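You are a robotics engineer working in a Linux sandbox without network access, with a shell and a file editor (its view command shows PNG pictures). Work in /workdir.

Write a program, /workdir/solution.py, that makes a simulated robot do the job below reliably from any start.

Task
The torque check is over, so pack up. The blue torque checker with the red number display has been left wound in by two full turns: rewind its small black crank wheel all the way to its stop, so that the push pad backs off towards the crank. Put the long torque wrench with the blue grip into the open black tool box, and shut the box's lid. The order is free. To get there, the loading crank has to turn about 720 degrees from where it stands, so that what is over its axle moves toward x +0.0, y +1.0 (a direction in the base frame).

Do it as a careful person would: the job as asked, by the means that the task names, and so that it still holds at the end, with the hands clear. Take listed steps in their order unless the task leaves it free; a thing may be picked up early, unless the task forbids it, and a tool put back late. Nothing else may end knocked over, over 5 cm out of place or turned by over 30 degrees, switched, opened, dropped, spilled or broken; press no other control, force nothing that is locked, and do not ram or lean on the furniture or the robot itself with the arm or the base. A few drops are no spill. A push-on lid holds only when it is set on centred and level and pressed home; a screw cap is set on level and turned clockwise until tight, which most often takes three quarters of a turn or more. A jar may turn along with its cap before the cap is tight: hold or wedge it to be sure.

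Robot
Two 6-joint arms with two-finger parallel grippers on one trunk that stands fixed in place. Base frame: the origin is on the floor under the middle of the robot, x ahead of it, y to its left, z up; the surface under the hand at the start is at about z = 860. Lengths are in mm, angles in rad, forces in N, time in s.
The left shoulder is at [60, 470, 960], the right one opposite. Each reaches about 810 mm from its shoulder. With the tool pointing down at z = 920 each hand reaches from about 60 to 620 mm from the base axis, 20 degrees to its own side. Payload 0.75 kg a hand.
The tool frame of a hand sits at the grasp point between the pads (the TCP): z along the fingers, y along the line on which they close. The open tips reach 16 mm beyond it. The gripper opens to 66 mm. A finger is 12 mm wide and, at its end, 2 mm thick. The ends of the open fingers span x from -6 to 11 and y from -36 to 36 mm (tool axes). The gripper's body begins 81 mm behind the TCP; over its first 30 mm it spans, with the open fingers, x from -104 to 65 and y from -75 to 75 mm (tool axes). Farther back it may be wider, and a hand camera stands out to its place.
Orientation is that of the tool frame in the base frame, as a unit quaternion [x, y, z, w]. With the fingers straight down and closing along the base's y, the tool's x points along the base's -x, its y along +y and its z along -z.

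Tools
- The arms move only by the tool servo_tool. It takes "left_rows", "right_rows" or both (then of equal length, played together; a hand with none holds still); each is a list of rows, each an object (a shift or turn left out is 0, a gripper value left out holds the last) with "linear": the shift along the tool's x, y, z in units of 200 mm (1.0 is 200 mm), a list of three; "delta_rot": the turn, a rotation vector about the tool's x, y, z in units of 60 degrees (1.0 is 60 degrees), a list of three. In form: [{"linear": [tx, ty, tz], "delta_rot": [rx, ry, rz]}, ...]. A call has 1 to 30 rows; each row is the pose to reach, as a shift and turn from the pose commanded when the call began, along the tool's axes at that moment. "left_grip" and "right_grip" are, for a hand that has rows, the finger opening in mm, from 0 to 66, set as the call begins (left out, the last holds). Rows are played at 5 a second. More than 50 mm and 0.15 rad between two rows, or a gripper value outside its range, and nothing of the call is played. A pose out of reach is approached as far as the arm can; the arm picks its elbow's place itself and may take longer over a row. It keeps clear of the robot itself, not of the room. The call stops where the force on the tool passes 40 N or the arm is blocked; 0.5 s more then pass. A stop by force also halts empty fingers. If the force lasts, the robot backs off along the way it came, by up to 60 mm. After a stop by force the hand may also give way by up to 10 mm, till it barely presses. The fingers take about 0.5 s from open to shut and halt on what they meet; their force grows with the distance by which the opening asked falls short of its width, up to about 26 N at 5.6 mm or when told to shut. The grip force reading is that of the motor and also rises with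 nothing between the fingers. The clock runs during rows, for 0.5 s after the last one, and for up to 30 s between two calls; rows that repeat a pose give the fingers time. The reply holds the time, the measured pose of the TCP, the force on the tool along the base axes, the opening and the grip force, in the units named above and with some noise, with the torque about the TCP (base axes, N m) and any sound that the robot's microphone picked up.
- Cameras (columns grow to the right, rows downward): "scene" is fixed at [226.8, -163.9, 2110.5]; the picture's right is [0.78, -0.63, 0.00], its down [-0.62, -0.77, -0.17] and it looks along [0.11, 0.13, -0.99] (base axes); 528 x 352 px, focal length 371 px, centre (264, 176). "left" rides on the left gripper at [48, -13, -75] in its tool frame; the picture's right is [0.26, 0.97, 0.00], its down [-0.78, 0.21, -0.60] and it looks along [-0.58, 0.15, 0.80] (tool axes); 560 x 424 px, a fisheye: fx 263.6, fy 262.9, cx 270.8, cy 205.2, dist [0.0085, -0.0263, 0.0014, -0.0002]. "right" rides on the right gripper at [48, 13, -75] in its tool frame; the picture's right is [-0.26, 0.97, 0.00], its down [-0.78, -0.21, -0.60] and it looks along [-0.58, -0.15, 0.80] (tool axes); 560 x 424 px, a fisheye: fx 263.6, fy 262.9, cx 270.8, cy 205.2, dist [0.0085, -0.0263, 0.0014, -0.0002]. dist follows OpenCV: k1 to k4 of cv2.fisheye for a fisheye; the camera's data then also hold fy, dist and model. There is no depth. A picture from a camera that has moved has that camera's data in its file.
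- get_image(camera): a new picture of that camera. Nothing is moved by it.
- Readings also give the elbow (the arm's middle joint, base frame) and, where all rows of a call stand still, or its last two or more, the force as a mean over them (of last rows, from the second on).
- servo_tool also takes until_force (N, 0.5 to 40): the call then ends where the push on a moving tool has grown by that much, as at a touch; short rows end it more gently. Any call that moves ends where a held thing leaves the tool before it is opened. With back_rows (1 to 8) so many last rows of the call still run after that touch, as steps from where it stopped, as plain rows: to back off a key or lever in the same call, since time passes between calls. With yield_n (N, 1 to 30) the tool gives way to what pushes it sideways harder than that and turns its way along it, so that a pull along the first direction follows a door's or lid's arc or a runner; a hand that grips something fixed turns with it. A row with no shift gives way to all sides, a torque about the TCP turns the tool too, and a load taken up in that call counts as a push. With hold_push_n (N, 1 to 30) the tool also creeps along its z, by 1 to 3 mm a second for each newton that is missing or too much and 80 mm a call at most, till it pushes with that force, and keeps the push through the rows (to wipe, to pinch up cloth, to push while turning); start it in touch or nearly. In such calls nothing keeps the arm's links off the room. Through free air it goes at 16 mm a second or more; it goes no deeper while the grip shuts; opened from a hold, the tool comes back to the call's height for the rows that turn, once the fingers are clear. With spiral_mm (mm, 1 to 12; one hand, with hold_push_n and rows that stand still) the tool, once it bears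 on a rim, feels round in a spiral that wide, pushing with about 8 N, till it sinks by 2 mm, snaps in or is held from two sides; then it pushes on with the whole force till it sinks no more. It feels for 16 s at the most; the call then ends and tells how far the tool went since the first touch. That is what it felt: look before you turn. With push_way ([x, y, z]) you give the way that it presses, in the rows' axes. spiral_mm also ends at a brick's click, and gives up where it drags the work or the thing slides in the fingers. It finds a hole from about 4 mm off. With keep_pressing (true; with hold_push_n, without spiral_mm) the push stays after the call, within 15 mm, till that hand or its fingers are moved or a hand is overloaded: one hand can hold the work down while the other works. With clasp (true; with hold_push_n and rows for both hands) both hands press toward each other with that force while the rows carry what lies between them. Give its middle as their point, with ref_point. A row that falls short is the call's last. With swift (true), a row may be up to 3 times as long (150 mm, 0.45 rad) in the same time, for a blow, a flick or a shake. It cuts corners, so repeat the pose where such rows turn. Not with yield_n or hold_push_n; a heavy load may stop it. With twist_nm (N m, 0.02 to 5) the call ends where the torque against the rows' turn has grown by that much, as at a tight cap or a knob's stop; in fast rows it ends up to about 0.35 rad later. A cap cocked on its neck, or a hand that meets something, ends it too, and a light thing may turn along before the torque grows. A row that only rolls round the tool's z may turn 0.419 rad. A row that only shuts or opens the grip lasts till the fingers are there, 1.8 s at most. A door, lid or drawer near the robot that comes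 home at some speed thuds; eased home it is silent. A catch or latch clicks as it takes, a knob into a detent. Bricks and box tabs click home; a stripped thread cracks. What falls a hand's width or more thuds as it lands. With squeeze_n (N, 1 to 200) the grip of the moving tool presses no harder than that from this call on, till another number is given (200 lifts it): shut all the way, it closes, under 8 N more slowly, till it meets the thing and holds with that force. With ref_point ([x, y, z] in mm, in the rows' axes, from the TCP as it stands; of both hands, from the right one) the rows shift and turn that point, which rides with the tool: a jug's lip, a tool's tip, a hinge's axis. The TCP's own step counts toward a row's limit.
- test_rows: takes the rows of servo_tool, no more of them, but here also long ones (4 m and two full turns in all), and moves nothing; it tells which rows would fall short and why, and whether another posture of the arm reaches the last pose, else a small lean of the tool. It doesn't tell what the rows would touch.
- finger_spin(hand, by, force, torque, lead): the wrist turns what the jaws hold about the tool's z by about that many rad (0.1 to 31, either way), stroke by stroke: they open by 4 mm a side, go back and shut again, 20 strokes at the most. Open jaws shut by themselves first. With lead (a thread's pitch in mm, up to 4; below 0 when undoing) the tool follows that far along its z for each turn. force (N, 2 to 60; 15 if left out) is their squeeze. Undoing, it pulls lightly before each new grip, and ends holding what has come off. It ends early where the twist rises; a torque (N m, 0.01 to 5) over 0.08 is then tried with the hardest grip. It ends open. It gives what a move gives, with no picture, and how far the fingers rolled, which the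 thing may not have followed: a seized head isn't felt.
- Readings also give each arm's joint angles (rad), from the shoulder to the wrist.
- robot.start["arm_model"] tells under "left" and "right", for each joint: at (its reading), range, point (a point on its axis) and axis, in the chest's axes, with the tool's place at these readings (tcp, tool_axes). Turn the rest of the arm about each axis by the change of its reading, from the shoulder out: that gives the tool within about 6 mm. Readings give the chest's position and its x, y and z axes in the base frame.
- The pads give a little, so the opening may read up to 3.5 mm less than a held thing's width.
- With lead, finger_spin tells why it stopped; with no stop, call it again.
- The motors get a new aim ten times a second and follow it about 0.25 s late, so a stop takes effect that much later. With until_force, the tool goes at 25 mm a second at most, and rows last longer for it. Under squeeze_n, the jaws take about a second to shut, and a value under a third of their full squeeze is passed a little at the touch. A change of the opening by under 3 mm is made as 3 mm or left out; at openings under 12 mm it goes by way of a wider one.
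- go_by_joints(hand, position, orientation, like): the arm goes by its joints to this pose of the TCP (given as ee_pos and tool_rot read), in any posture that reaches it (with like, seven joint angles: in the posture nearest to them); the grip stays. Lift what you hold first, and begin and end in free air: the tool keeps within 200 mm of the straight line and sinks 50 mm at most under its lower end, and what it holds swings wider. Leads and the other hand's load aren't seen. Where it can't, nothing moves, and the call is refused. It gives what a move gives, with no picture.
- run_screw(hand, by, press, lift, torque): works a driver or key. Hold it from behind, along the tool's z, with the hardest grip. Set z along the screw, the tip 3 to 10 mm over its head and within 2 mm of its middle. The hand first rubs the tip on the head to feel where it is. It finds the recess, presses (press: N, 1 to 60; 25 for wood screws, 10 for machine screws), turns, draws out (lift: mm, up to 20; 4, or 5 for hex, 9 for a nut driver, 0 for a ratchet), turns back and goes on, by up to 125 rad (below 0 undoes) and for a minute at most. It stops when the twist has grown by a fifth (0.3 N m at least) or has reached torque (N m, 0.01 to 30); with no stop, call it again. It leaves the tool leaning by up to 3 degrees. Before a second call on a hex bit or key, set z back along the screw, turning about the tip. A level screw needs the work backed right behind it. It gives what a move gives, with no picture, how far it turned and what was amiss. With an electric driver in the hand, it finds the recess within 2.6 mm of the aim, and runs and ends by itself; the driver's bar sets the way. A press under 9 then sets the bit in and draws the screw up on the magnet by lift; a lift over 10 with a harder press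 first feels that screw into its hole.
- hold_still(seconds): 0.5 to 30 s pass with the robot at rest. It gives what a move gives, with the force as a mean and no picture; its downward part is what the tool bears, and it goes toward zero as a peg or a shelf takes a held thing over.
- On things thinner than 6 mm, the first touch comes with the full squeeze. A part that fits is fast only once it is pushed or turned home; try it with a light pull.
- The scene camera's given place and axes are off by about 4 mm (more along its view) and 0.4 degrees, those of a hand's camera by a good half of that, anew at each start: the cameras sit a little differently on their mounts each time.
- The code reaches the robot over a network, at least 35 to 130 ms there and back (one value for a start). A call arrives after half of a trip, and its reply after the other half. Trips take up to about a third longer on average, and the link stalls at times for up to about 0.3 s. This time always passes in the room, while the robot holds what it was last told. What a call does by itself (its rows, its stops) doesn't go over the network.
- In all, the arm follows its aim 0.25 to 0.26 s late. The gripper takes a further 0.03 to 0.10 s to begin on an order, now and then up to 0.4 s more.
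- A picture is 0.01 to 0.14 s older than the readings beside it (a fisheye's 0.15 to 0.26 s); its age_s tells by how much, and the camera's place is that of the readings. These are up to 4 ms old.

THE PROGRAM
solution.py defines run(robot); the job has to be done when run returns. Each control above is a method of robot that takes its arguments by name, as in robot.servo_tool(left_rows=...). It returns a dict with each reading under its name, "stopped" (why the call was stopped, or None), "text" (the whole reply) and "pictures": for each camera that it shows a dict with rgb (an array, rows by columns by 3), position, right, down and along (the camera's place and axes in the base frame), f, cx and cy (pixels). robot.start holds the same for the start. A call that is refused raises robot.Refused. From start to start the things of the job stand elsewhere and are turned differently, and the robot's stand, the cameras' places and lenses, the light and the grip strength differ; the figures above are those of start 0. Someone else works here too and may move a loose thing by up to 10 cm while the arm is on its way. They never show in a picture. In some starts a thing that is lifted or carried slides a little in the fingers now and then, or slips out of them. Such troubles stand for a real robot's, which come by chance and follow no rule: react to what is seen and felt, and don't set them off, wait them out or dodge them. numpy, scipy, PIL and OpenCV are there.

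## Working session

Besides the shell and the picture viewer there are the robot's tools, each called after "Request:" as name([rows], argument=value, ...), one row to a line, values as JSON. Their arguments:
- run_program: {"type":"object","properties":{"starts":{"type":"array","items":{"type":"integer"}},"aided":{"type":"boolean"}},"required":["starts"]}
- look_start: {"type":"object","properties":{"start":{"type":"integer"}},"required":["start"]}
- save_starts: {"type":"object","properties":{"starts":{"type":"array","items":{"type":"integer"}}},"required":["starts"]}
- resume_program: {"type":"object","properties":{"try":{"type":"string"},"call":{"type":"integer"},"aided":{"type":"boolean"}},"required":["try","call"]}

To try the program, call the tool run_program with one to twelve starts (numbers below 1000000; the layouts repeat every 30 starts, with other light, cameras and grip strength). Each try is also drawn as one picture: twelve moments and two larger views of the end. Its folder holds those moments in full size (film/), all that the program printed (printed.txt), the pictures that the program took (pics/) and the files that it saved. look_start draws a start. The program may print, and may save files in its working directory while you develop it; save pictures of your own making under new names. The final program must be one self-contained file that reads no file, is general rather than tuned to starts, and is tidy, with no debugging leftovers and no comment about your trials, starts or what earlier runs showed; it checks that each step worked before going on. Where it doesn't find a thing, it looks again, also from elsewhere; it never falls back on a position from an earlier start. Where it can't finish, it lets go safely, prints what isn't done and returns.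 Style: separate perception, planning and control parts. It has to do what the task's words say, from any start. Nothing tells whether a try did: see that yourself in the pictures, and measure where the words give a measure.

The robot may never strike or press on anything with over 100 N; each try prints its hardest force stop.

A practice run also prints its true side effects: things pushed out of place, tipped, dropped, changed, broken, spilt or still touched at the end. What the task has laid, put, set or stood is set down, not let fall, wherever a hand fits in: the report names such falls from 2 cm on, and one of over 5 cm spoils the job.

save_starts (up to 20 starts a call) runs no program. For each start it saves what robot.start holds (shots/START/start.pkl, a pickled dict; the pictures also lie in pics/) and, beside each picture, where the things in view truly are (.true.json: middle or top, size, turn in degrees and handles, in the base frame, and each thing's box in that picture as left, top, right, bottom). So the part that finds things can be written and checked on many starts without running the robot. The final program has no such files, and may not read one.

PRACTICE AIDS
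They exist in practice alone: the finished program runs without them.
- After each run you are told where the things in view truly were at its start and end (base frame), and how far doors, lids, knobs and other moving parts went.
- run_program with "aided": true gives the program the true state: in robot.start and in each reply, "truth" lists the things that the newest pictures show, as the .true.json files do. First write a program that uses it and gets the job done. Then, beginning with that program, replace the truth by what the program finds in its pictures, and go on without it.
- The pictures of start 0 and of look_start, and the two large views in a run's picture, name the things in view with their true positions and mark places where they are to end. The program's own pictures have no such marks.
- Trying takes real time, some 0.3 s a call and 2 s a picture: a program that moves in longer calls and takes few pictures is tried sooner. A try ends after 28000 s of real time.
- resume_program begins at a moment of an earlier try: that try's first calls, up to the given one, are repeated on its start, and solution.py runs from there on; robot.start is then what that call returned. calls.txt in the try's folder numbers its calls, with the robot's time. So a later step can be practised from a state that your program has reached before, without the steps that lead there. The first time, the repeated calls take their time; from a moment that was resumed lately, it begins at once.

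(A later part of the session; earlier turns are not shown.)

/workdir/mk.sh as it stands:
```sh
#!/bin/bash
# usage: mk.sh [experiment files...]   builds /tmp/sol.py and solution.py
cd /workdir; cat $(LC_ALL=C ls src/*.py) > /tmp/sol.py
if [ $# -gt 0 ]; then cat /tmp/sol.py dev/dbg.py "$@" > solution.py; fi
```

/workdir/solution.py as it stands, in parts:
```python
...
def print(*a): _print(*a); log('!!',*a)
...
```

```bash
cd /workdir && sed -n 620,1200p /tmp/sol.py
```

```text
    stayed = best_fit(view, model, [place], (5, 5, 0.025, 0))
    moved = best_fit(view, model, [place, *likely_guesses(view, model, guesses[near], spacing, 3)], (12, 12, 0.08, 0))
    return moved if moved.quality > max(0.42, stayed.quality + 0.05) else stayed


def find_box(view, last=None):
    """The box, or None. It is sought shut only once it is known where it `last` stood."""
    model, step, step_turn = OpenBoxModel(), 18, rad(7.5)
    probes, spacing = lattice((-130, 0, 130), (-50, 50), [BENCH + 80]), (step, step, step_turn, 1)
    places = bench_guesses(view, grey_layer(view), probes, lambda grey: grey.mean(1) > 0.8, step, step_turn)
    guesses = np.insert(places, 3, Box.WIDE_OPEN, 1)
    known = [(*box_values(last)[:3], lid) for lid in rad([105, 88, 70])] if last else []
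    fit = best_fit(view, model, likely_guesses(view, model, guesses, spacing, 4) + known, (12, 12, 0.08, 0.1))
    if last:
        shut_fit = fit_shut_box(view, last, guesses, spacing)
        if fit.weight < model.LEAST_WEIGHT or shut_fit.quality > 0.75 * fit.quality:
            model, fit = ShutBoxModel, shut_fit
    if fit.weight < model.LEAST_WEIGHT:
        return None
    box = model.thing(fit.values)
    return box if fit.quality > (0.28 if alike(last, box) else 0.36) else None


def find_checker(view, around):
    model, step, step_turn, height = CheckerModel(around), 14, rad(6), BENCH + Checker.AXLE_HEIGHT
    probes = lattice((60, 190), (-90, -45, 45, 90), [height + Checker.PLATE[-1]])
    places = bench_guesses(view, view.shades[BLUE] > 1, probes, lambda blue: blue.mean(1) > 0.3, step, step_turn)
    guesses = likely_guesses(view, model, np.insert(places, 2, height, 1), (step, step, 1, step_turn), 6)
    fit = best_fit(view, model, guesses, (10, 10, 0, 0.06))
    return model.thing(fit.values) if fit.quality > 0.3 else None


def find_wrench(view, box, around, last=None):
    """The wrench lying on the bench or in the box, or None. A hand may hide its grip, so `last` gives guesses too."""
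    step, step_turn, height = 7, rad(4), BENCH + Wrench.RADIUS
    on_grip, beside_grip = [(90, 0), (140, 0)], [(90, -32), (90, 32), (140, -32), (140, 32), (35, 0), (195, 0)]
    places = bench_guesses(view, view.shades[BLUE], np.insert(on_grip + beside_grip, 2, height, 1),
                           lambda blue: blue[:, :2].max(1) > 2 * blue[:, 2:].max(1) + 0.6, step, step_turn)
    if last is not None:
        slid = carry(last.pose, lattice(*[np.arange(-105, 106, step)] * 2, [0]))
        places = np.vstack([places, np.insert(slid[:, :2], 2, heading(last.pose), 1)])
    guesses = np.insert(places, [2, 3], (height, 0), 1)
    inside, fits = box.holds(carry(flat_pose(*guesses[:, :4].T), np.outer(np.linspace(-130, 130, 5), X))), []
    for chrome, some in ((COOL, guesses[~inside.any(1)]), (LIGHT, guesses[inside.all(1)] + (0, 0, box.FLOOR, 0, 0))):
        model = WrenchModel(chrome, around + box.solids())
        fits.append(best_fit(view, model, likely_guesses(view, model, some, (step, step, 1, step_turn, 1), 5),
                             (8, 8, 0, 0.08, 0)))
    fit = max(fits, key=lambda fit: fit.merit)
    if fit.quality < 0.35:
        return None
    wrench = model.thing(fit.values)
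    return wrench if fit.merit > (6 if alike(last, wrench) else 15) else None


def find_clutter(view, known):
    """Blocks around the small grey things on the bench that are none of the known solids."""
    step, height = 6, 66
    xs, ys = np.arange(*BENCH_X, step), np.arange(*BENCH_Y, step)
    cells = lattice(xs, ys, [BENCH + height / 2])
    grown = [(pose, half + 14) for pose, half in known]
    grey = view.look_up(grey_layer(view), cells) & ~crosses(view.pose[:3, 3], cells, grown, view.robot_spheres)
    grey = cv2.morphologyEx(np.uint8(grey).reshape(len(xs), len(ys)), cv2.MORPH_OPEN, np.ones((5, 5)))
    clutter = []
    for border in cv2.findContours(grey, cv2.RETR_EXTERNAL, cv2.CHAIN_APPROX_SIMPLE)[0]:
        middle, size, degrees = cv2.minAreaRect(np.float32(border[:, 0, ::-1] * step + (xs[0], ys[0])))
        if max(size) < 220:
            x, y = np.divide(size, 2)
            clutter += blocks(flat_pose(*middle, BENCH, rad(degrees)), (-x, x, -y, y, 0, height))
    return clutter


def free_slides(view, wrench):
    """The shifts by which the lying wrench can slide over bare wood. Its ends may jut out over the bench's front."""
    red, green, blue = np.moveaxis(cv2.blur(view.rgb, (2, 2)), -1, 0)
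    wood = (blue < 0.8 * red) & (green > 0.45 * (red + blue))
    xs = np.arange(100, BENCH_X[1], 4)
    rows = view.look_up(wood, lattice(xs, np.arange(*BENCH_Y, 20), [BENCH])).reshape(len(xs), -1)
    front = xs[np.argmax(rows.mean(1) > 0.15)]
    size = np.array([Wrench.HALF_LENGTH, Wrench.RADIUS]) + 6
    footprint = lattice(np.linspace(-size[0], size[0], 30), np.linspace(-size[1], size[1], 4), [0])
    distance, bearing = lattice((45, 90), rad(np.arange(0, 360, 30))).T
    shifts = distance[:, None] * (turn(Z, bearing) @ X)
    swept = footprint + np.multiply.outer(np.linspace(0.1, 1, 10), shifts)[:, :, None]
    places = carry(wrench.pose, swept)
    jutting = (places[..., 0] < front + 8) & (np.abs(footprint[:, 0]) > 120)
    free = view.look_up(wood, places) | jutting | (np.abs(swept[..., :2]) < size + 3).all(-1)
    return shifts[(~free).sum((0, 2)) <= 3] @ wrench.pose[:3, :3].T


# ---- close looks with a hand's camera --------------------------------------------------

def align_view(view, tool, box):
    """Turns a hand's camera to where it sees the box in its known place, if it shows enough of it."""
    model, errors = Askew(OpenBoxModel() if box.is_open else ShutBoxModel(), tool), rad(np.arange(-9, 10, 1.5))
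    turned = lattice(*box_values(box)[:, None], errors, errors, errors)
    guesses = likely_guesses(view, model, turned, (1, 1, 1, 1, *[rad(1.5)] * 3), 3)
    fit = best_fit(view, model, guesses, (6, 6, 0, 0.02, 0.03, 0.03, 0.03))
    if fit.quality > 0.28 and fit.weight > 25:
        view.pose = box.pose @ np.linalg.inv(model.poses(fit.values)[0]) @ view.pose


def sight_crank(view, tool, checker, around):
    """The checker where the arm's readings would have it, and its crank's angle; or None."""
    model, errors = Askew(CheckerModel(around), tool), rad(np.arange(-15, 16, 3))
    guesses, ray = [], unit(checker.pose[:3, 3] - view.pose[:3, 3])
    for farther in (-14, 0, 14):
        place = np.array([*checker.pose[:3, 3] + farther * ray, heading(checker.pose)])
        turned = lattice(*place[:, None], errors, errors, errors)
        guesses += likely_guesses(view, model, turned, (1, 1, 1, 1, *[rad(3)] * 3), 2)
    fit = best_fit(view, model, guesses, (8, 8, 8, 0, 0.04, 0.04, 0.04))
    if fit.quality < 0.35:
        return None
    return CheckerModel.thing(fit.values[:-3]), peg_angle(view, model.poses(fit.values)[0])


def peg_angle(view, pose):
    """The crank's angle at which the picture shows the strongest streaks along the chrome peg."""
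    angles = rad(np.arange(-180, 180, 2))
    axes = carry(pose, Checker.peg(angles[:, None], np.linspace(*Checker.PEG_SPAN, 16)[1:-1]))
    across = unit(np.cross(axes - view.pose[:3, 3], pose[:3, 0]))
    offsets = np.linspace(-1.25, 1.25, 21) * Checker.PEG_RADIUS
    profiles = view.look_up(view.shades[LIGHT], axes + np.multiply.outer(offsets, across)).mean(-1)
    streaks = np.abs(np.diff(profiles, axis=0)).sum(0)
    return angles[np.argmax(sum(np.roll(streaks, k) for k in range(-2, 3)))]


def sight_lying_wrench(view, wrench, chrome):
    """The wrench moved sideways and turned to where the arm's readings would have it, or None.

    The picture tells little of its distance, so it is put where the plane of sight cuts its known height.
    """
    model, offsets, turns = WrenchModel(chrome, base=wrench.pose), np.arange(-36, 37, 6), rad(np.arange(-12, 13, 3))
    guesses = likely_guesses(view, model, lattice(offsets, offsets, [0], turns, turns[1::3]), (6, 6, 1, rad(3), 1), 4)
    fit = best_fit(view, model, guesses, (8, 8, 0, 0.05, 0.06))
    eye, head, grip = carry(np.linalg.inv(wrench.pose), np.vstack([view.pose[:3, 3], model.thing(fit.values).ends()]))
    normal = np.cross(head - eye, grip - eye)
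    aside, turned = np.array([normal @ eye, -normal[0]]) / normal[1]
    near = fit.quality > 0.3 and fit.weight > 20 and abs(aside) < 42 and abs(turned) < 0.2
    return Wrench(wrench.pose @ flat_pose(0, aside, 0, turned)) if near else None


def held_wrench_droop(before, after, wrench):
    """By what angle the wrench has tipped in the fingers between two views of the camera on that hand."""
    points = lattice(np.arange(-160, 161, 2), np.arange(-12, 13, 1.5), [0])
    points = points[(np.abs(points[:, 1]) < Wrench.SHAFT_RADIUS - 1) | (points[:, 0] > Wrench.GRIP_FROM)]
    points = points[after.look_up(before.shades[LIGHT], carry(wrench.pose, points)) > 0]
    tips = rad(np.arange(-45, 46, 3))
    level, tipped = carry(wrench.pose, points), carry(wrench.pose @ frame(rotation=turn(Y, tips)), points)
    change = sum((after.look_up(after.shades[shade], tipped) - after.look_up(before.shades[shade], level)) ** 2
                 for shade in (COOL, LIGHT))
    return tips[np.argmin((change / (change + 4)).mean(1))]


def held_wrench_offset(view, wrench, around):
    """How far along and across itself the carried wrench is from where it is expected; 0 if that can't be seen."""
    model = WrenchModel(LIGHT, around, wrench.pose)
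    guesses = lattice(np.arange(-48, 49, 4), np.arange(-32, 33, 4), [0], rad(np.arange(-10, 11, 2)), [0])
    fit = best_fit(view, model, likely_guesses(view, model, guesses, (4, 4, 1, rad(2), 1), 3), (6, 6, 0, 0.03, 0))
    return fit.values[:3] * (fit.quality > 0.35 and fit.weight > 20)


# ======================================================================================
# Planning
# ======================================================================================

class Kinematics:
    """An arm's six joints: waist, shoulder, elbow, forearm roll, wrist bend, tool roll.

    Only postures with the elbow up and a positive wrist bend are used, so a pose has one solution.
    """
    TOOL = np.column_stack([-Z, Y, X])
    LEAST_BEND = 0.2

    def __init__(self, model, chest):
        shoulder, elbow, wrist = (np.array(model["point"][i]) for i in (1, 3, 5))
        self.shoulder = shoulder + chest
        self.upper, self.fore = np.linalg.norm(elbow - shoulder), np.linalg.norm(wrist - elbow)
        self.hand = np.linalg.norm(model["tcp"] - wrist)
        self.crook = np.arctan2((elbow - shoulder)[0], (elbow - shoulder)[2]) - model["at"][1]
        self.low, self.high = np.array(model["range"])[[0, 1, 3, 4, 5, 6]].T
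        self.low[4] = self.LEAST_BEND

    def links(self, q):
        """Elbow position(s) and tool pose(s) for joint angles (..., 6)."""
        waist = turn(Z, q[..., 0])
        elbow = self.shoulder + (waist @ turn(Y, q[..., 1] + self.crook))[..., 2] * self.upper
        forearm = waist @ turn(Y, q[..., 1] + q[..., 2] - np.pi / 2)
        hand = forearm @ turn(X, q[..., 3]) @ turn(Y, q[..., 4]) @ turn(X, q[..., 5])
        return elbow, frame(elbow + forearm[..., 0] * self.fore + hand[..., 0] * self.hand, hand @ self.TOOL)

    def pose(self, q):
        return self.links(q)[1]

    def joints(self, pose):
        """Joint angles for tool pose(s); the arm is stretched out towards what it cannot reach."""
        wrist = pose[..., :3, 3] - pose[..., :3, 2] * self.hand - self.shoulder
        out, up = np.hypot(wrist[..., 0], wrist[..., 1]), wrist[..., 2]
        span = np.hypot(out, up)
        waist = np.arctan2(wrist[..., 1], wrist[..., 0])
        spread = (self.upper ** 2 + span ** 2 - self.fore ** 2) / (2 * self.upper * span)
        lean = np.arctan2(out, up) - np.arccos(np.clip(spread, -1, 1))
        dip = -np.arctan2(up - self.upper * np.cos(lean), out - self.upper * np.sin(lean))
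        m = np.swapaxes(turn(Z, waist) @ turn(Y, dip), -1, -2) @ pose[..., :3, :3] @ self.TOOL.T
        return np.stack([waist, lean - self.crook, dip - lean + self.crook + np.pi / 2,
                         np.arctan2(m[..., 1, 0], -m[..., 2, 0]), np.arccos(np.clip(m[..., 0, 0], -1, 1)),
                         np.arctan2(m[..., 0, 1], m[..., 0, 2])], -1)

    def elbow_bend(self, q):
        return q[..., 2] - self.crook

    def slack(self, q):
        """How far the joints are from their limits, and the elbow from being straight."""
        to_limits = np.minimum(q - self.low, self.high - q).min(-1)
        return np.minimum(to_limits, 0.5 * (self.elbow_bend(q) - 0.35))


TIP, WIDEST_OPENING = 16.0, 66.0
CAMERA_PLACE, CAMERA_GAZE = np.array([48.0, 0, -75]), unit([-0.58, 0, 0.8])
BODY_SPHERES = np.array(
    [(x, y, -92, 15) for x in (-8, 10) for y in np.linspace(-61, 61, 6)]
    + [(x, y, z, r) for x, z, r in ((53, -86, 14), (-72, -122, 20), (-96, -116, 20)) for y in (-11, 11)]
    + [(-45, 0, -128, 14), (-5, 0, -120, 28), (0, 0, -157, 35), (0, 0, -197, 38)])


def finger_spheres(opening):
    """Spheres (x, y, z, radius) that cover the fingers, in the tool frame, from the tips back."""
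    finger = (3, 2, 12, 4), (5, 4, 5, 5), (7, 7, -3, 7), (11, 12, -20, 9), (15, 16, -38, 12), (17, 18, -58, 12)
    return np.array([(i * x, j * (opening / 2 + y), z, r) for x, y, z, r in finger for i in (-1, 1) for j in (-1, 1)])


def hand_spheres(opening, tips):
    fingers = finger_spheres(opening)
    return np.vstack([fingers if tips else fingers[-8:], BODY_SPHERES])


def wrench_spheres(in_hand):
    """Spheres that cover a wrench whose pose in the tool frame is `in_hand`, also if it tips in the fingers."""
    points = carry(frame(rotation=turn(Y, rad([-16, 0, 16]))) @ in_hand, np.outer(np.linspace(-152, 152, 11), X))
    return np.insert(points.reshape(-1, 3), 3, 16.0, 1)


def arm_spheres(kin, q, hand):
    """Centres (..., n, 3) and radii of the spheres that cover an arm with its hand."""
    elbow, tool = kin.links(q)
    wrist = tool[..., :3, 3] - tool[..., :3, 2] * kin.hand
    fore, upper = np.linspace(0.13, 1, 8)[:, None], np.linspace(0.15, 0.6, 4)[:, None]
    centres = [carry(tool, hand[:, :3]), wrist[..., None, :] * (1 - fore) + elbow[..., None, :] * fore,
               elbow[..., None, :] * (1 - upper) + kin.shoulder * upper]
    return np.concatenate(centres, -2), np.concatenate([hand[:, 3], [36, 34, 30, 26, 26, 26, 32, 42], [38] * 4])


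def arm_solids(kin, q):
    """A resting arm as an obstacle for the other one."""
    elbow, tool = kin.links(q)
    wrist = tool[:3, 3] - tool[:3, 2] * kin.hand
    solids = blocks(tool, (-115, 65, -75, 75, -235, -75), (-30, 30, -62, 62, -75, TIP))
    for start, end in ((kin.shoulder - 100 * Z, kin.shoulder), (kin.shoulder, elbow), (elbow, wrist)):
        along = Rotation.align_vectors([end - start], [X])[0].as_matrix()
        solids += blocks(frame(start, along), (-35, np.linalg.norm(end - start) + 35, -38, 38, -38, 38))
    return solids


def clearance(kin, q, hand, solids):
    """Least distance between the arm at joint angles (..., 6) and the solids."""
< truncated lines 265-307 >
...-1))
        least_bend = np.minimum(0.95, (kin.elbow_bend(ends) - 0.03 + 0.2 * from_ends).min(-1))
        return ((clearance(kin, q, hand, solids) >= least_gap) & (kin.elbow_bend(q) >= least_bend)
                & (kin.slack(q) >= least_slack))

    def grow(tree, target, wanted):
        """Extends a tree (a list of ways from its root) towards the target and returns the new way."""
        way = tree[np.argmin(np.linalg.norm((np.array([way[-1] for way in tree]) - target) * SWAY, axis=1))]
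        line = joint_line(way[-1], target)
        for q in line[np.cumprod(free(line, wanted)) > 0]:
            way = way + [q]
            tree.append(way)
        return way

    def straightened(way, wanted):
        route, here = [], 0
        while here < len(way) - 1:
            there = next((k for k in range(len(way) - 1, here + 1, -1)
                          if free(joint_line(way[here], way[k]), wanted).all()), here + 1)
            route += list(joint_line(way[here], way[there]))
            here = there
        return route

    for wanted in (35, 22, 10):
        spread = np.linspace(0.4, 2, 2400)[:, None]
        between = kin.pose(start + rng.uniform(-0.1, 1.1, spread.shape) * (goal - start))
        shifts = spread * rng.normal((-60, 0, 40), (110, 110, 70), (len(spread), 3))
        swings = spread * rng.normal(0, (0.2, 0.2, 0.6), (len(spread), 3))
        targets = kin.joints(frame(between[:, :3, 3] + shifts, spin(swings) @ between[:, :3, :3]))
        trees = [[start]], [[goal]]
        for k, target in enumerate([goal, *targets[free(targets, wanted)]]):
            one = grow(trees[k % 2], target, wanted)
            other = grow(trees[1 - k % 2], one[-1], wanted)
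            if np.allclose(one[-1], other[-1]):
                way = (one + other[::-1])[::1 if k % 2 == 0 else -1]
                back = straightened([start, *straightened(way, wanted)][::-1], wanted)
                return np.array([goal, *back][-2::-1])
    raise Trouble("there is no free way for the arm")


def hand_attitudes(tilts):
    """Rotations of a hand that is tilted from pointing down, to all sides and rolled all ways, and their tilts."""
    tilt, bearing, roll = lattice(rad(tilts), rad(np.arange(0, 360, 20)), rad(np.arange(0, 360, 45))).T
    return turn(Z, bearing) @ turn(Y, tilt) @ turn(Z, roll - bearing) @ POINTING_DOWN, tilt


def plan_lookout(kins, spot, solids):
    """The rating, arm and tool pose from which a hand's camera looks down at a spot most steeply."""
    rotations, tilt = hand_attitudes(np.arange(0, 76, 15))
    gazes = rotations @ CAMERA_GAZE
    poses, plans = frame(spot - 370 * gazes - rotations @ CAMERA_PLACE, rotations), []
    for side, kin in kins.items():
        rating = room(kin, poses[:, None], hand_spheres(WIDEST_OPENING, tips=True), [solids[side]])
        rating -= 60 * (1 + gazes[:, 2]) + 3 * tilt
        plans.append((rating.max(), side, poses[np.argmax(rating)]))
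    return max(plans, key=lambda plan: plan[0])


# ---- the wrench ----------------------------------------------------------------------

PICK_OPENING, AROUND_OPENING, DROP_OPENING = 50.0, 40.0, 30.0
LOOK_HEIGHT, CLOSE_LOOK_HEIGHT, OVER_RIM = 110.0, 55.0, 45.0


def wrench_grasp(flip, pitch, roll, along=Wrench.BALANCE):
    """Tool pose(s) in the frame of a lying wrench, the fingers across it and their tips evenly astride it."""
    rotation = turn(X, roll) @ turn(Y, pitch) @ turn(Z, flip) @ POINTING_DOWN
    return frame(np.multiply.outer(along, X) - rotation[..., 2] * (TIP - 12, TIP, TIP - 12), rotation)


def way_to_grip(grasp):
    """How far the fingers of a grasp at the balance point can go along the shaft before they meet the grip."""
    finger_width = np.interp(-np.arcsin(grasp[..., 0, 2]), rad([-50, -12, 16, 50]), (17, 11, 15.5, 29))
    return Wrench.GRIP_FROM - Wrench.BALANCE - finger_width


def awkwardness(pitch, roll):
    return 9 * np.abs(pitch) + 12 * np.abs(roll) + 12 * roll ** 2


def rising(poses, heights):
    """Paths (n, k, 4, 4) that go straight up from the poses."""
    return shifted(poses[:, None], np.outer(heights, Z))


def grasp_room(kin, paths, solids):
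    """Rates paths of a hand that reaches down to the ground, which only its fingertips may come near."""
    standing, steps = [(pose, half) for pose, half in solids if pose[2, 3] + half[2] > BENCH + 10], paths.shape[1]
    return np.minimum(room(kin, paths, hand_spheres(PICK_OPENING, tips=False), [solids] * steps),
                      room(kin, paths, finger_spheres(AROUND_OPENING), [standing] * steps) + 5)


def unrolled(in_hand):
    """The held wrench's pose in the tool frame, rolled about its shaft so that the hand is above it."""
    shaft = unit(in_hand[:3, 0] * (1, 0, 1))
    upright = np.column_stack([shaft, Y, np.cross(shaft, Y)])
    return frame(in_hand[:3, 3] * (1, 0, 1), upright if upright[2, 2] < 0 else upright * (1, -1, -1))


def plan_placing(kin, box, in_hand, solids, start):
    """The rating and the tool's path of the best way to lower a held wrench to the box's floor.

    It comes in tipped and levels out inside, which leaves more room at its ends and shortens the reach.
    A stretched arm can't raise it, so a way is preferred that begins with a well bent elbow.
    """
    end, nearer, across, roll, tip = lattice((0, np.pi), (0, 10, 20), (-24, -12, 0, 12, 24), rad([-12, -6, 0, 6, 12]),
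                                             rad([-30, -22, -14, 14, 22, 30])).T
    rest, half = box.FLOOR + Wrench.RADIUS, Wrench.HALF_LENGTH
    stages = [(22, box.RIM + OVER_RIM, 1), (22, box.RIM - 25, 1), (8, rest + 45, 0.8), (0, rest + 30, 0.3),
              (0, rest + 25, 0), (0, rest, 0)]
    low_end_inset, low_end_height, part = np.array(stages).T
    tips = np.outer(tip, part)
    along = np.sign(tip)[:, None] * (nearer[:, None] + half - low_end_inset - half * np.cos(tips))
    middles = np.broadcast_arrays(along, across[:, None], low_end_height + half * np.abs(np.sin(tips)))
    attitudes = turn(Y, tips) @ (turn(Z, end) @ turn(X, roll))[:, None]
    paths = box.pose @ frame(np.stack(middles, -1), attitudes) @ np.linalg.inv(unrolled(in_hand))
    rating = room(kin, paths, hand_spheres(DROP_OPENING, tips=False), [solids] * len(part))
    rating -= 0.025 * nearer ** 2 + 0.05 * np.abs(across) + 8 * np.abs(roll) + 10 * (np.abs(tip) - rad(14))
    over = kin.joints(paths[:, 0])
    rating -= 0.7 * np.abs(over - start)[:, 3:].sum(-1) + 20 * np.maximum(0.8 - kin.elbow_bend(over), 0)
    return rating.max(), paths[np.argmax(rating)]


def rated_grasps(kin, wrench, solids):
    """The arm's grasps of a lying wrench, each as (rating, tool pose in the wrench's frame, joints when lifted)."""
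    rolls = rad(np.arange(-40, 41, 5))
    for flip, pitch in lattice((0, np.pi), rad([-50, -45, *range(-40, 41, 8), 45, 50])):
        grasps = wrench_grasp(flip, pitch, rolls)
        feeling = shifted(grasps, np.outer(way_to_grip(grasps), X))
        paths = wrench.pose @ np.concatenate([feeling[:, None], rising(grasps, (0, 40, LOOK_HEIGHT))], 1)
        lifted = kin.joints(paths[:, -1])
        rating = grasp_room(kin, paths, solids) - awkwardness(pitch, rolls)
        rating -= 20 * np.maximum(1.1 - kin.elbow_bend(lifted), 0)
        best = np.argmax(rating)
        if rating[best] > -18:
            yield rating[best] - 0.7 * abs(lifted[best, 5]) - 0.5 * flip, grasps[best], lifted[best]


def plan_pick(kins, wrench, box, solids):
    """The rating, arm and grasp that best suit taking the wrench from where it lies to the box."""
    plans = [(-np.inf, None, None)]
    for side, kin in kins.items():
        for picking, grasp, lifted in rated_grasps(kin, wrench, solids[side]):
            placing, _ = plan_placing(kin, box, np.linalg.inv(grasp), solids[side], lifted)
            plans.append((0.6 * min(picking, placing) + 0.2 * (picking + placing), side, grasp))
    return max(plans, key=lambda plan: plan[0])


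def plan_sliding(kins, wrench, box, solids, shifts):
    """The rating, arm, and grasp and shift that best slide the wrench out of a tight spot, to be picked up there."""
    along, flip, pitch, roll = lattice((-120, -80, -40, 0, 40, 90, 140), (0, np.pi), rad(np.arange(-40, 41, 20)),
                                       rad(np.arange(-36, 37, 9))).T
    grasps, plans = wrench_grasp(flip, pitch, roll, along), [(-np.inf, None, None)]
    for shift in shifts:
        later = plan_pick(kins, Wrench(shifted(wrench.pose, shift)), box, solids)[0]
        holds = wrench.pose @ grasps
        paths = np.concatenate([rising(holds, (LOOK_HEIGHT, 40, 0)), rising(shifted(holds, shift), (0, 60))], 1)
        for side, kin in kins.items():
            sliding = grasp_room(kin, paths, solids[side]) - awkwardness(pitch, roll) - 0.03 * np.abs(along)
            rating = 0.9 * min(sliding.max(), later) + 0.05 * (sliding.max() + later)
            plans.append((rating, side, (grasps[np.argmax(sliding)], shift)))
    return max(plans, key=lambda plan: plan[0])


# ---- the lid -------------------------------------------------------------------------

LID_GAP, LID_TIPPED = 30.0, rad(48)


def resting_on_lid(spots, rotations):
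    """Tool poses in the lid's frame at which the shut fingers, turned as given, bear on its top at the spots."""
    poses = frame(spots - TIP * rotations[..., 2], rotations)
    fingers = finger_spheres(0)
    x, y, z = np.moveaxis(carry(poses, fingers[:, :3]), -1, 0)
    beside = np.maximum(np.maximum(Box.LID_FRONT - y, np.abs(x) - Box.HALF_LENGTH), 0)
    below = np.where(beside < fingers[:, 3], np.sqrt(np.abs(fingers[:, 3] ** 2 - beside ** 2)) - z, -np.inf)
    return shifted(poses, (Box.LID_TOP + below.max(-1))[..., None] * Z)


def lid_stroke(box, spot, rotations, angles):
    """Paths that start clear of the lid and bear on a spot of its top at each angle; the hand keeps its attitude."""
    lids = box.lid_pose(angles)
    holds = resting_on_lid(spot, np.swapaxes(lids[:, :3, :3], 1, 2) @ rotations[:, None])
    return np.concatenate([lids[0] @ shifted(holds[:, :1], LID_GAP * Z), lids @ holds], 1)


def plan_tipping(kins, joints, box, solids):
    """The rating, arm and path that best tip the lid forward from behind, till its weight takes it down."""
    angles = np.linspace(box.lid, min(box.lid - 0.2, LID_TIPPED), 6)
    rotations, tilt = hand_attitudes(np.arange(0, 121, 15))
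    swept = [replace(box, lid=angle).solids()[Box.BODY_SOLIDS:] for angle in np.linspace(0, angles[-1], 5)]
    plans = []
    for side, kin in kins.items():
        around = [solids[side] + replace(box, lid=angle).solids() + (sum(swept, []) if angle < Box.FALLS_FROM else [])
                  for angle in (box.lid, *angles)]
        for along, radius in lattice((-160, -110, 0, 110, 160), (150, 170)):
            paths = lid_stroke(box, np.array([along, -radius, 0]), rotations, angles)
            rating = room(kin, paths, BODY_SPHERES, around) - 3 * tilt - 0.025 * abs(along)
            rating -= 0.7 * np.abs(kin.joints(paths[:, 0]) - joints[side])[:, 3:].sum(-1)
            rating -= 0.06 * np.linalg.norm(np.diff(paths[:, 1:, :3, 3], axis=1), axis=-1).sum(-1)
            plans.append((rating.max(), side, paths[np.argmax(rating)]))
    return max(plans, key=lambda plan: plan[0])


def plan_pressing(kins, joints, box, solids, inset):
    """The rating, arm and path (over the lid, then on it) that best press the lid `inset` from its front edge."""
    rotations, tilt = hand_attitudes(np.arange(0, 61, 10))
    shut, plans = replace(box, lid=0.0), []
    for side, kin in kins.items():
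        for along in (-130, -65, 0, 65, 130):
            paths = lid_stroke(shut, np.array([along, Box.LID_FRONT + inset, 0]), rotations, np.zeros(1))
            paths[:, 0, 2, 3] += -Box.LID_FRONT * np.sin(box.lid)
            rating = room(kin, paths, BODY_SPHERES, [solids[side] + shut.solids()] * 2) - 14 * tilt - 0.03 * abs(along)
            rating -= 0.7 * np.abs(kin.joints(paths[:, 0]) - joints[side])[:, 3:].sum(-1)
            plans.append((rating.max(), side, paths[np.argmax(rating)]))
    return max(plans, key=lambda plan: plan[0])


# ---- the crank -----------------------------------------------------------------------

def crank_lookout(checker, lean):
    """The tool pose from which the hand's camera sees the wheel's face with the peg."""
    attitude = turn(X, -lean) @ turn(Y, rad(-10)) @ POINTING_DOWN
    return checker.pose @ frame(Checker.peg(0, -43) - 90 * attitude[:, 2] * (0, 1, 1), attitude)


def crank_stroke(checker, lean, roll, peg):
    """Whether to pinch, and the tool's path, for the next part of a turn. The hand leans about the axle.

    The fingers push the peg while it is on their side of the wheel. Otherwise they pinch the wheel's rim.
    """
    peg = wrap(peg - lean + rad(155)) - rad(155)
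    pinch = peg < rad(-50)
    if pinch:
        first, last, tips, tilt = max(rad(-60), peg + rad(65)), rad(60), (np.mean(Checker.WHEEL_SPAN), 0, -9), 0
    else:
        first, last, tips, tilt = peg - rad(20), rad(58), (-45, -17, -16), rad(-10)
    attitude = turn(Y, tilt) @ turn(Z, roll) @ POINTING_DOWN
    places = Checker.peg(np.arange(first, last, rad(2)), 0) + tips - TIP * attitude[:, 2]
    return pinch, checker.pose @ frame(rotation=turn(X, -lean)) @ frame(places, attitude)


def plan_cranking(kins, checker, solids):
    """The rating, arm, and lean and roll of its hand, that leave the most room for the strokes."""
    plans, hand = [], hand_spheres(20, tips=True)
    for lean, roll in lattice(rad(np.arange(0, 56, 5)), rad([90, -90])):
        strokes = [crank_stroke(checker, lean, roll, lean + peg)[1][::8] for peg in rad([-45, 180])]
        poses = np.concatenate([*strokes, [crank_lookout(checker, lean)]])[:, None]
        for side, kin in kins.items():
            rating = room(kin, poses, hand, [solids[side] + checker.solids(with_crank=False)]).min()
            plans.append((rating - 20 * abs(lean - rad(30)) + np.sign(roll), side, (lean, roll)))
    return max(plans, key=lambda plan: plan[0])


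# ======================================================================================
# Control
# ======================================================================================

NO_LOAD = np.empty((0, 4))


class Arm:
    """Drives one arm. The soft joints trail their command, so each command leads by that lag.

    At long reach the shoulder is too weak to raise a load, and the joints' friction reads as a large force.
    So there the arm goes slowly, makes no fine corrections, and doesn't pull up its shoulder on the way down.
    """
    LAG = np.array([0.003, 0.018, 0.010, 0.005, 0.005, 0.005])
    SAG = np.array([0, 0.010, 0.003, 0, 0, 0])
    ROWS_PER_CALL = 30
    STRETCHED, NEARLY_STRAIGHT = 1.0, 0.8

    def __init__(self, robot, side):
        self.robot, self.side = robot, side
        self.kin = Kinematics(robot.start["arm_model"][side], np.array(robot.start["chest position"]))
```

```bash
cd /workdir && sed -n 1200,1793p /tmp/sol.py
```

```text
        self.kin = Kinematics(robot.start["arm_model"][side], np.array(robot.start["chest position"]))
        self.reading = robot.start
        self.home = self.commanded = self.pose
        self.sense = np.zeros(6)
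        self.bias = np.array([0, -0.010, 0, 0, 0, 0])
        self.clicks, self.load = 0, NO_LOAD

    @property
    def pose(self):
        rotation = Rotation.from_quat(self.reading[self.side + "_tool_rot"]).as_matrix()
        return frame(self.reading[self.side + "_ee_pos"], rotation)

    @property
    def joints(self):
        return self.kin.joints(self.pose)

    @property
    def bend(self):
        return self.kin.elbow_bend(self.joints)

    @property
    def is_loaded(self):
        return len(self.load) > 0

    @property
    def opening(self):
        return self.reading[self.side + "_opening"]

    def short_of(self, goal):
        return goal[:3, 3] - self.pose[:3, 3]

    def _play(self, commands, **options):
        """Sends commanded poses as rows. Returns False if the robot stopped the move."""
        for first in range(0, len(commands), self.ROWS_PER_CALL):
            part = commands[first:first + self.ROWS_PER_CALL]
            rows = [{"linear": (step[:3, 3] / 200).tolist(),
                     "delta_rot": (rotation_vector(step[:3, :3]) / rad(60)).tolist()}
                    for step in np.linalg.inv(self.commanded) @ np.array(part)]
            self.reading = self.robot.servo_tool(**{self.side + "_rows": rows}, **options)
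            self.clicks += "click" in self.reading["text"]
            self.commanded = part[-1]
            if self.reading["stopped"]:
                self.commanded, self.sense = self.pose, np.zeros(6)
                return False
        return True

    def attempt(self, poses):
        """Takes the tool through the poses. Returns False if the robot stopped it."""
        before, height, commands = self.joints, self.pose[2, 3], [self.commanded]
        for pose, q in zip(poses, self.kin.joints(np.array(poses))):
            self.sense = np.clip(self.sense + (q - before) / 0.004, -1, 1)
            if pose[2, 3] < height - 2 and self.kin.elbow_bend(q) < self.STRETCHED:
                self.sense[1] = 1
            before, height = q, pose[2, 3]
            for command in self.paced(commands[-1], q + self.LAG * self.sense + self.bias - self.SAG * self.is_loaded):
                commands += list(pose_line(commands[-1], command, 45, 0.14))
        return self._play(commands[1:])

    def paced(self, start, goal):
        """Poses from a start pose to goal joints, which lie the closer the longer the reach is."""
        q = self.kin.joints(start)
        pace = np.interp(self.kin.elbow_bend(np.array([q, goal])).min(), (0.95, 1.35), (0.016, 0.08))
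        return self.kin.pose(np.linspace(q, goal, 2 + int(np.abs(goal - q)[1:3].max() / pace))[1:])

    def follow(self, poses):
        """Takes the tool through free air. After a stop at long reach it goes on, as long as it is on its way."""
        poses = np.array(poses)
        for _ in range(10):
            if self.attempt(poses):
                return
            astray = np.linalg.norm(poses[:, :3, 3] - self.pose[:3, 3], axis=1).min() > 35
            if astray or "force" not in self.reading["stopped"] or self.bend > self.STRETCHED:
                break
            poses = self.rest_of(poses)
        raise Trouble(f"the {self.side} arm was stopped: {self.reading['stopped']}")

    def rest_of(self, poses):
        """The poses of a way that still lie ahead of the arm."""
        nearest = np.argmin(np.abs((self.kin.joints(poses) - self.joints) * SWAY).sum(1))
        return poses[min(nearest + 1, len(poses) - 1):]

    def back_out(self, way):
        """Goes back along a way, from as far as the tool has got."""
        self.follow(self.rest_of(way[::-1]))

    def move(self, goal, step=20):
        self.follow(pose_line(self.pose, goal, step))

    def settle(self, goal, step=20, within=3):
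        """Moves straight to a goal in free air and corrects what the joints fall short."""
        for _ in range(3):
            if np.linalg.norm(self.short_of(goal)) < (within if self.bend > self.NEARLY_STRAIGHT else 16):
                break
            self.move(goal, step)
            if np.linalg.norm(self.short_of(goal)) > 32:
                raise Trouble(f"the {self.side} arm is held back")
            if self.bend > self.STRETCHED:
                self.bias = np.clip(self.bias + 0.6 * (self.kin.joints(goal) - self.joints), -0.04, 0.04)

    def travel(self, goal, solids):
        """Goes to a goal by a way on which the arm and its load keep clear of the solids."""
        hand = np.vstack([hand_spheres(self.opening, tips=True), self.load])
        self.follow(self.kin.pose(plan_route(self.kin, self.joints, self.kin.joints(goal), hand, solids)))
        self.settle(goal, within=7)

    def drive(self, path, piece=12, most_lead=17):
        """Drives a load along a closely spaced path, leading as far as it takes. Returns False if the load resists."""
        places, here, lead = path[:, :3, 3], 0, 0.0
        for _ in range(len(path) // 3 + 4):
            goal = min(here + piece, len(path) - 1)
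            way = unit(places[goal] - places[here])
            went = self.attempt(shifted(path[np.linspace(here, goal, 4).astype(int)[1:]], lead * way))
            reached = np.argmin(np.linalg.norm(places - self.pose[:3, 3], axis=1))
            if reached > len(path) - 4:
                return True
            if not went or (lead == most_lead and reached < here + 2):
                break
            here, lead = reached, np.clip(lead + 0.7 * self.short_of(path[goal]) @ way, 0, most_lead)
        return False

    def touch_down(self, start, reach):
        """Lowers the tool from `start` in small steps until something bears it, and lets it rest there."""
        for depth in np.arange(4, reach + 1, 4):
            goal, before = shifted(start, -depth * Z), self.pose
            if self.attempt([goal]) and self.short_of(before)[2] < 1.7:
                borne = self.reading[self.side + "_force"][2] > 7
                if -self.short_of(goal)[2] > (6 if borne else 24):
                    break
        self.relax()

    def relax(self):
        """Stops pressing: commands the pose that the tool has."""
        self.sense = np.zeros(6)
        self.attempt([self.pose])

    def grip(self, opening, squeeze=200):
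        self.load = NO_LOAD
        self._play([self.commanded] * 4, **{self.side + "_grip": opening, "squeeze_n": squeeze})


# ======================================================================================
# The task
# ======================================================================================

class Workplace:
    """The two arms, and what the cameras have shown of the bench."""
    SPOTS = [(430, y, BENCH) for y in (-350, 350, 0)]

    def __init__(self, robot):
        self.robot = robot
        self.arms = {side: Arm(robot, side) for side in ("left", "right")}
        self.kins = {side: arm.kin for side, arm in self.arms.items()}
        self.scene = self.box = self.checker = self.wrench = None
        self.clutter, self.doubts, self.clicks_at_rest = [], [], 0

    @property
    def joints(self):
        return {side: arm.joints for side, arm in self.arms.items()}

    @property
    def clicks(self):
        return self.clicks_at_rest + sum(arm.clicks for arm in self.arms.values())

    def view(self, camera):
        reply = self.robot.get_image(camera=camera)
        picture = reply["pictures"][camera]
        self.clicks_at_rest += "click" in reply["text"]
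        if camera == "scene":
            parts = [arm_spheres(arm.kin, arm.joints, hand_spheres(arm.opening, tips=True))
                     for arm in self.arms.values()]
            return View(picture, np.vstack([np.column_stack(part) for part in parts]))
        arm = self.arms[camera]
        fingers = finger_spheres(arm.opening)
        return View(picture, np.column_stack([carry(arm.pose, fingers[:, :3]), fingers[:, 3]]))

    def search(self, name, find, landmark=None):
        """Looks for a thing in the scene; failing that, with the hands elsewhere and with their cameras."""
        found = find(self.scene)
        for spot in ([landmark.pose[:3, 3]] if landmark else []) + self.SPOTS:
            if found is not None:
                break
            rating, side, pose = plan_lookout(self.kins, spot, self.obstacles(self.box, self.checker))
            if rating > 0:
                self.travel(self.arms[side], pose)
                view = self.view(side)
                if landmark:
                    align_view(view, self.arms[side].pose, landmark)
                found = find(view) or find(self.view("scene"))
                self.withdraw()
        if found is None:
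            raise Trouble(f"the {name} is not to be seen")
        return found

    def survey(self, with_wrench=False):
        """Brings the hands out of the way and finds the things anew."""
        self.withdraw()
        self.scene = self.view("scene")
        self.box = self.search("tool box", lambda view: find_box(view, self.box), self.box)
        self.checker = find_checker(self.scene, solids_of(self.box)) or self.checker
        self.wrench = None
        if with_wrench:
            self.wrench = self.search("wrench", lambda view: find_wrench(view, self.box, solids_of(self.checker)),
                                      self.box)
        self.clutter = find_clutter(self.scene, solids_of(self.box, self.checker, self.wrench))

    def casts_doubt(self, known, seen):
        """Tells whether a sighting belies a thing's known place. An arm in view can mislead, so a repeat does not."""
        if alike(known, seen) or any(alike(known, place) and alike(seen, sighting) for place, sighting in self.doubts):
            return False
        self.doubts.append((known, seen))
        return True

    def box_has_moved(self, view):
        """Tells whether the view shows the box elsewhere than it was known to be, and notes its new place."""
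        seen = find_box(view, self.box)
        if seen is None or seen.is_open != self.box.is_open or not self.casts_doubt(self.box, seen):
            return False
        self.box = seen
        return True

    def obstacles(self, *things):
        """For each arm: the things, the other arm, the room and the clutter."""
        walls = self.checker.surroundings() if self.checker else []
        common = BENCH_SOLIDS + walls + self.clutter + solids_of(*things)
        return {side: common + arm_solids(other.kin, other.joints)
                for side, other in zip(self.arms, reversed(self.arms.values()))}

    def travel(self, arm, goal):
        """Takes an arm to a goal around all that is known."""
        arm.travel(goal, self.obstacles(self.box, self.checker, self.wrench)[arm.side])

    def withdraw(self):
        """Takes both arms back to where they started, clear of the bench."""
        for arm in self.arms.values():
            if np.linalg.norm(arm.short_of(arm.home)) > 20:
                self.travel(arm, arm.home)


def chosen(plan, what):
    """The arm's side and the details of a rated plan, if it is good enough."""
    rating, side, details = plan
    if rating < -32:
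        raise Trouble(f"no hand has the room and reach to {what}")
    return side, details


class WrenchJob:
    """Takes the wrench from where it lies and lays it on the floor of the box."""
    undone = "the wrench is not laid in the box"
    LEAST_HELD, LEAST_GRIP, TIGHT, DROOPS = 10, 19.5, 6, rad(8)

    def __init__(self, place):
        self.place, self.taken_from = place, None
        self.in_box = self.unset = False
        self.droops = 0

    def is_done(self):
        place, self.in_box = self.place, False
        for arm in self.carriers():
            self.put_back(arm)
        place.survey(with_wrench=True)
        self.in_box = place.box.holds(place.wrench.ends()).all()
        return self.in_box and not self.unset

    def work(self):
        place = self.place
        if not place.box.is_open:
            raise Trouble("the lid of the box is not open")
        setting = place.kins, place.wrench, place.box, place.obstacles(place.box, place.checker)
        picking = plan_pick(*setting)
        if picking[0] < self.TIGHT and not self.in_box:
            sliding = plan_sliding(*setting, free_slides(place.scene, place.wrench))
            if sliding[0] > picking[0] + 5:
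                side, (grasp, shift) = chosen(sliding, "slide the wrench clear")
                return self.slide(place.arms[side], grasp, shift)
        side, grasp = chosen(picking, "move the wrench")
        arm, in_hand = place.arms[side], np.linalg.inv(grasp)
        self.take(arm, grasp)
        self.lift(arm, in_hand)
        return self.lay_in_box(arm, self.carry_over_box(arm, in_hand))

    def check_hold(self, arm, by_shaft=False):
        if arm.opening < self.LEAST_HELD:
            raise Trouble("the wrench is not in the fingers")
        if by_shaft and arm.opening > self.LEAST_GRIP:
            raise Trouble("the fingers are not on the wrench's shaft")

    def check_still(self):
        """Makes sure that nobody has moved the wrench or the box."""
        place = self.place
        view = place.view("scene")
        if place.box_has_moved(view):
            raise Trouble("the box has been moved")
        if place.casts_doubt(place.wrench, find_wrench(view, place.box, solids_of(place.checker), place.wrench)):
            raise Trouble("the wrench is not where it was")

    def approach(self, arm, grasp):
        """Brings the open fingers over the wrench, and returns its pose as this arm's readings have it."""
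        place, wrench = self.place, self.place.wrench
        arm.grip(PICK_OPENING)
        place.travel(arm, shifted(wrench.pose @ grasp, LOOK_HEIGHT * Z))
        self.check_still()
        arm.settle(shifted(wrench.pose @ grasp, CLOSE_LOOK_HEIGHT * Z), 15)
        self.check_still()
        wrench = sight_lying_wrench(place.view(arm.side), wrench, LIGHT if self.in_box else COOL) or wrench
        arm.settle(shifted(wrench.pose @ grasp, 45 * Z))
        return wrench.pose

    def come_down(self, arm, hold):
        """Lowers the fingers around the wrench to the ground that it lies on, and shuts them."""
        arm.grip(AROUND_OPENING)
        arm.move(shifted(hold, 22 * Z), 8)
        arm.touch_down(shifted(hold, 22 * Z), 40)
        self.pinch(arm)

    def pinch(self, arm):
        arm.grip(DROP_OPENING - 3)
        arm.touch_down(arm.pose, 16)
        arm.grip(0)

    def regrip(self, arm, hold):
        arm.grip(AROUND_OPENING - 3)
        arm.move(shifted(hold, 3 * Z), 8)
        self.pinch(arm)

    def leave(self, arm):
        arm.grip(AROUND_OPENING)
        arm.move(shifted(arm.pose, 60 * Z), 12)

    def slide(self, arm, grasp, shift):
        lying = self.approach(arm, grasp)
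        try:
            self.come_down(arm, lying @ grasp)
            self.check_hold(arm)
            arm.move(shifted(arm.pose, 3 * Z))
            arm.move(shifted(arm.pose, shift), 6)
        finally:
            self.leave(arm)

    def take(self, arm, grasp):
        """Takes the wrench's shaft where it balances, which is measured from the start of its grip."""
        lying, way = self.approach(arm, grasp), way_to_grip(grasp)
        try:
            self.come_down(arm, lying @ grasp)
            self.check_hold(arm, by_shaft=True)
            first, along = arm.pose, lying[:3, 0]
            self.regrip(arm, shifted(first, (self.feel_for_grip(arm, along, way) - way) * along))
            self.check_hold(arm, by_shaft=True)
        except Trouble:
            self.leave(arm)
            raise

    def feel_for_grip(self, arm, along, aim):
        """How far along the shaft the fingers begin to shut on the thick grip, which is expected at `aim`."""
        first, thin, thick = arm.pose, -np.inf, np.inf
        for tolerance in (10, 10, 10, 10, 10, 12, 13, 14, 15):
            self.regrip(arm, shifted(first, aim * along))
            self.check_hold(arm)
            if arm.opening > self.LEAST_GRIP:
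                thick = -arm.short_of(first) @ along
            else:
                thin = -arm.short_of(first) @ along
            aim = thick - 12 if np.isinf(thin) else thin + 12 if np.isinf(thick) else (thin + thick) / 2
            if thick - thin < tolerance:
                return aim
        raise Trouble("the wrench's grip is not to be felt")

    def lift(self, arm, in_hand):
        """Lifts the wrench and looks whether it stays level. If not, a new hold is tried, but only twice."""
        before = self.place.view(arm.side)
        self.place.wrench, self.taken_from, self.unset = None, arm.pose, True
        arm.load = wrench_spheres(in_hand)
        arm.move(shifted(self.taken_from, LOOK_HEIGHT * Z), 12)
        self.check_hold(arm)
        droop = held_wrench_droop(before, self.place.view(arm.side), Wrench(arm.pose @ unrolled(in_hand)))
        if abs(droop) > self.DROOPS:
            arm.load = np.vstack([arm.load, wrench_spheres(unrolled(in_hand) @ frame(rotation=turn(Y, droop)))])
            self.droops += 1
            if self.droops <= 2:
                raise Trouble("the wrench droops in the fingers")

    def carry_over_box(self, arm, in_hand):
        """Brings the wrench over the box, looks where it has got to, and returns its corrected way down."""
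        place, upright = self.place, unrolled(in_hand)
        for _ in range(3):
            solids = place.obstacles(place.box, place.checker)[arm.side]
            rating, path = plan_placing(arm.kin, place.box, in_hand, solids, arm.joints)
            chosen((rating, arm.side, path), "lay the wrench in the box")
            self.reach_out(arm, path[0])
            view = place.view("scene")
            if not place.box_has_moved(view):
                offset = held_wrench_offset(view, Wrench(arm.pose @ upright), place.box.solids())
                first, *others = path @ frame(-upright[:3, :3] @ offset)
                return np.array([arm.pose, shifted(first, -20 * Z), *others])
        raise Trouble("the box does not stay in its place")

    def reach_out(self, arm, goal):
        """Carries the wrench to a goal. A stretched arm can't bring it back, so a stop close to the goal will do."""
        try:
            self.place.travel(arm, goal)
        except Trouble:
            if arm.bend > arm.STRETCHED or np.linalg.norm(arm.short_of(goal)) > 55:
                raise
        self.check_hold(arm)

    def lay_in_box(self, arm, path):
        way = pose_way(path[:-1], 12, 0.04)
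        try:
            arm.follow(way[1:])
            arm.settle(way[-1])
            self.set_down(arm, way[-1], 56, DROP_OPENING)
        finally:
            arm.back_out(way)

    def set_down(self, arm, start, reach, opening):
        arm.touch_down(start, reach)
        self.check_hold(arm)
        arm.grip(opening)
        self.unset = False

    def carriers(self):
        """The arms that hold the wrench; one that it has slipped from is marked as empty."""
        for arm in self.place.arms.values():
            if arm.opening < self.LEAST_HELD:
                arm.load = NO_LOAD
        return [arm for arm in self.place.arms.values() if arm.is_loaded]

    def put_back(self, arm):
        """Sets the held wrench down where it was taken from."""
        over, near = (shifted(self.taken_from, height * Z) for height in (LOOK_HEIGHT, 20))
        self.place.travel(arm, over)
        arm.move(near, 8)
        self.set_down(arm, near, 32, AROUND_OPENING)
        arm.move(over, 12)

    def give_up(self):
        """Sets a wrench that is still held down on whatever lies below."""
        for arm in self.carriers():
            with reporting(self.place.robot):
                self.set_down(arm, arm.pose, arm.pose[2, 3] - BENCH, AROUND_OPENING)
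                self.leave(arm)


class LidJob:
    """Tips the lid forward and presses it into its catch."""
    undone = "the lid of the box is not shut and latched"

    def __init__(self, place):
        self.place, self.clicks_before = place, place.clicks
        self.inset = 30

    def is_done(self):
        self.place.survey()
        return not self.place.box.is_open and self.place.clicks > self.clicks_before

    def work(self):
        if self.place.box.is_open:
            self.tip()
        else:
            self.press()

    def reach_for(self, what, planner, *details):
        """Plans a stroke on the lid and brings the shut fingers to its start."""
        place = self.place
        plan = planner(place.kins, place.joints, place.box, place.obstacles(place.checker), *details)
        side, path = chosen(plan, what)
        arm = place.arms[side]
        arm.grip(0)
        place.travel(arm, path[0])
        if place.box_has_moved(place.view("scene")):
            raise Trouble("the box has been moved")
        return arm, path

    def tip(self):
        place = self.place
        arm, path = self.reach_for("tip the lid", plan_tipping)
        way = pose_way(path, 10)
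        try:
            arm.follow(way[1:])
        except Trouble:
            arm.back_out(way)
            raise
        place.box = find_box(place.view("scene"), place.box) or replace(place.box, lid=Box.ON_CATCH)

    def press(self):
        """Presses near the lid's front edge. After a miss the next press goes farther in, else farther out."""
        arm, (over, on) = self.reach_for("press the lid", plan_pressing, self.inset)
        clicks = arm.clicks
        arm.move(shifted(on, 18 * Z), 8)
        for depth in range(-12, 53, 4):
            if not arm.attempt([shifted(on, -depth * Z)]) or arm.clicks > clicks:
                break
        self.inset += 35 if arm.short_of(on)[2] > 30 else -12
        arm.move(over, 12)


class CrankJob:
    """Turns the crank stroke by stroke, with a look after each, until it goes no farther."""
    undone = "the crank is not wound back to its stop"
    WOUND_IN, STALLED = rad(720), rad(8)
    OPENING, SQUEEZE, WHEEL_READS = 36, 20, (8, 18)

    def __init__(self, place):
        self.place, self.at_stop = place, False
        self.first_angle, self.angle = None, 0.0

    def is_done(self):
        self.place.withdraw()
        return self.at_stop

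    def work(self):
        place = self.place
        if place.checker is None:
            place.checker = place.search("torque checker", lambda view: find_checker(view, solids_of(place.box)))
        plan = plan_cranking(place.kins, place.checker, place.obstacles(place.box))
        side, (lean, roll) = chosen(plan, "turn the crank")
        arm, lookout = place.arms[side], crank_lookout(place.checker, lean)
        checker = self.sight(arm, lookout)
        while self.angle - self.first_angle < 1.6 * self.WOUND_IN:
            before = self.angle
            resisted = not self.stroke(arm, *crank_stroke(checker, lean, roll, self.angle))
            checker = self.sight(arm, lookout)
            if self.angle - before < self.STALLED:
                self.at_stop = resisted and self.angle - self.first_angle > 0.96 * self.WOUND_IN
                if self.at_stop:
                    return
                raise Trouble("the crank did not follow the hand")
        raise Trouble("the crank turns on without a stop")

    def sight(self, arm, lookout):
        """Notes how the crank stands, and returns the checker's place as this arm's readings have it."""
        place = self.place
        arm.grip(WIDEST_OPENING)
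        place.travel(arm, lookout)
        seen = sight_crank(place.view(arm.side), arm.pose, place.checker, solids_of(place.box))
        if seen is None:
            raise Trouble("the hand's camera does not show the crank")
        checker, angle = seen
        self.angle += wrap(angle - self.angle)
        if self.first_angle is None:
            self.first_angle = self.angle
        return checker

    def stroke(self, arm, pinch, path):
        """Takes the crank along a path. Returns False if it resisted on the way."""
        back = -70 * path[0, :3, 2]
        arm.grip(self.OPENING if pinch else 0)
        self.place.travel(arm, shifted(path[0], back))
        try:
            arm.settle(path[0], 10)
            if pinch:
                arm.grip(0, self.SQUEEZE)
                if not self.WHEEL_READS[0] < arm.opening < self.WHEEL_READS[1]:
                    raise Trouble("the crank's wheel is not in the fingers")
            return arm.drive(path)
        finally:
            arm.relax()
            if pinch:
                arm.grip(self.OPENING)
            arm.move(shifted(arm.pose, back), 12)


@contextmanager
def reporting(robot):
    """Prints what goes wrong, and lets the program go on."""
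    try:
        yield
    except (Trouble, robot.Refused) as trouble:
        print(f"Trouble: {trouble}")


def carry_out(job, tries):
    """Works at a job until it checks out as done."""
    for tries_left in range(tries, -1, -1):
        with reporting(job.place.robot):
            if job.is_done():
                return True
            if tries_left:
                job.work()
    return False


def run(robot):
    place, undone = Workplace(robot), []
    wrench = WrenchJob(place)
    if not carry_out(wrench, 12):
        wrench.give_up()
        if not carry_out(wrench, 0):
            undone.append(wrench.undone)
    if not (wrench.in_box and carry_out(LidJob(place), 7)):
        undone.append(LidJob.undone)
    if not carry_out(CrankJob(place), 8):
        undone.append(CrankJob.undone)
    print("Not done: " + "; ".join(undone) if undone else "All done.")
```

```bash
cd /workdir && ./mk.sh && cp /tmp/sol.py solution.py && rm -rf old/src_v047 && cp -r src old/src_v047 && python -c "import ast;ast.parse(open('solution.py').read());print('ok')" && grep -nE "open\(|truth|pickle|import " solution.py
```

```text
ok
6:from contextlib import contextmanager
7:from dataclasses import dataclass, replace
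9:import cv2
10:import numpy as np
11:from scipy.spatial.transform import Rotation
127:    def is_open(self):
```

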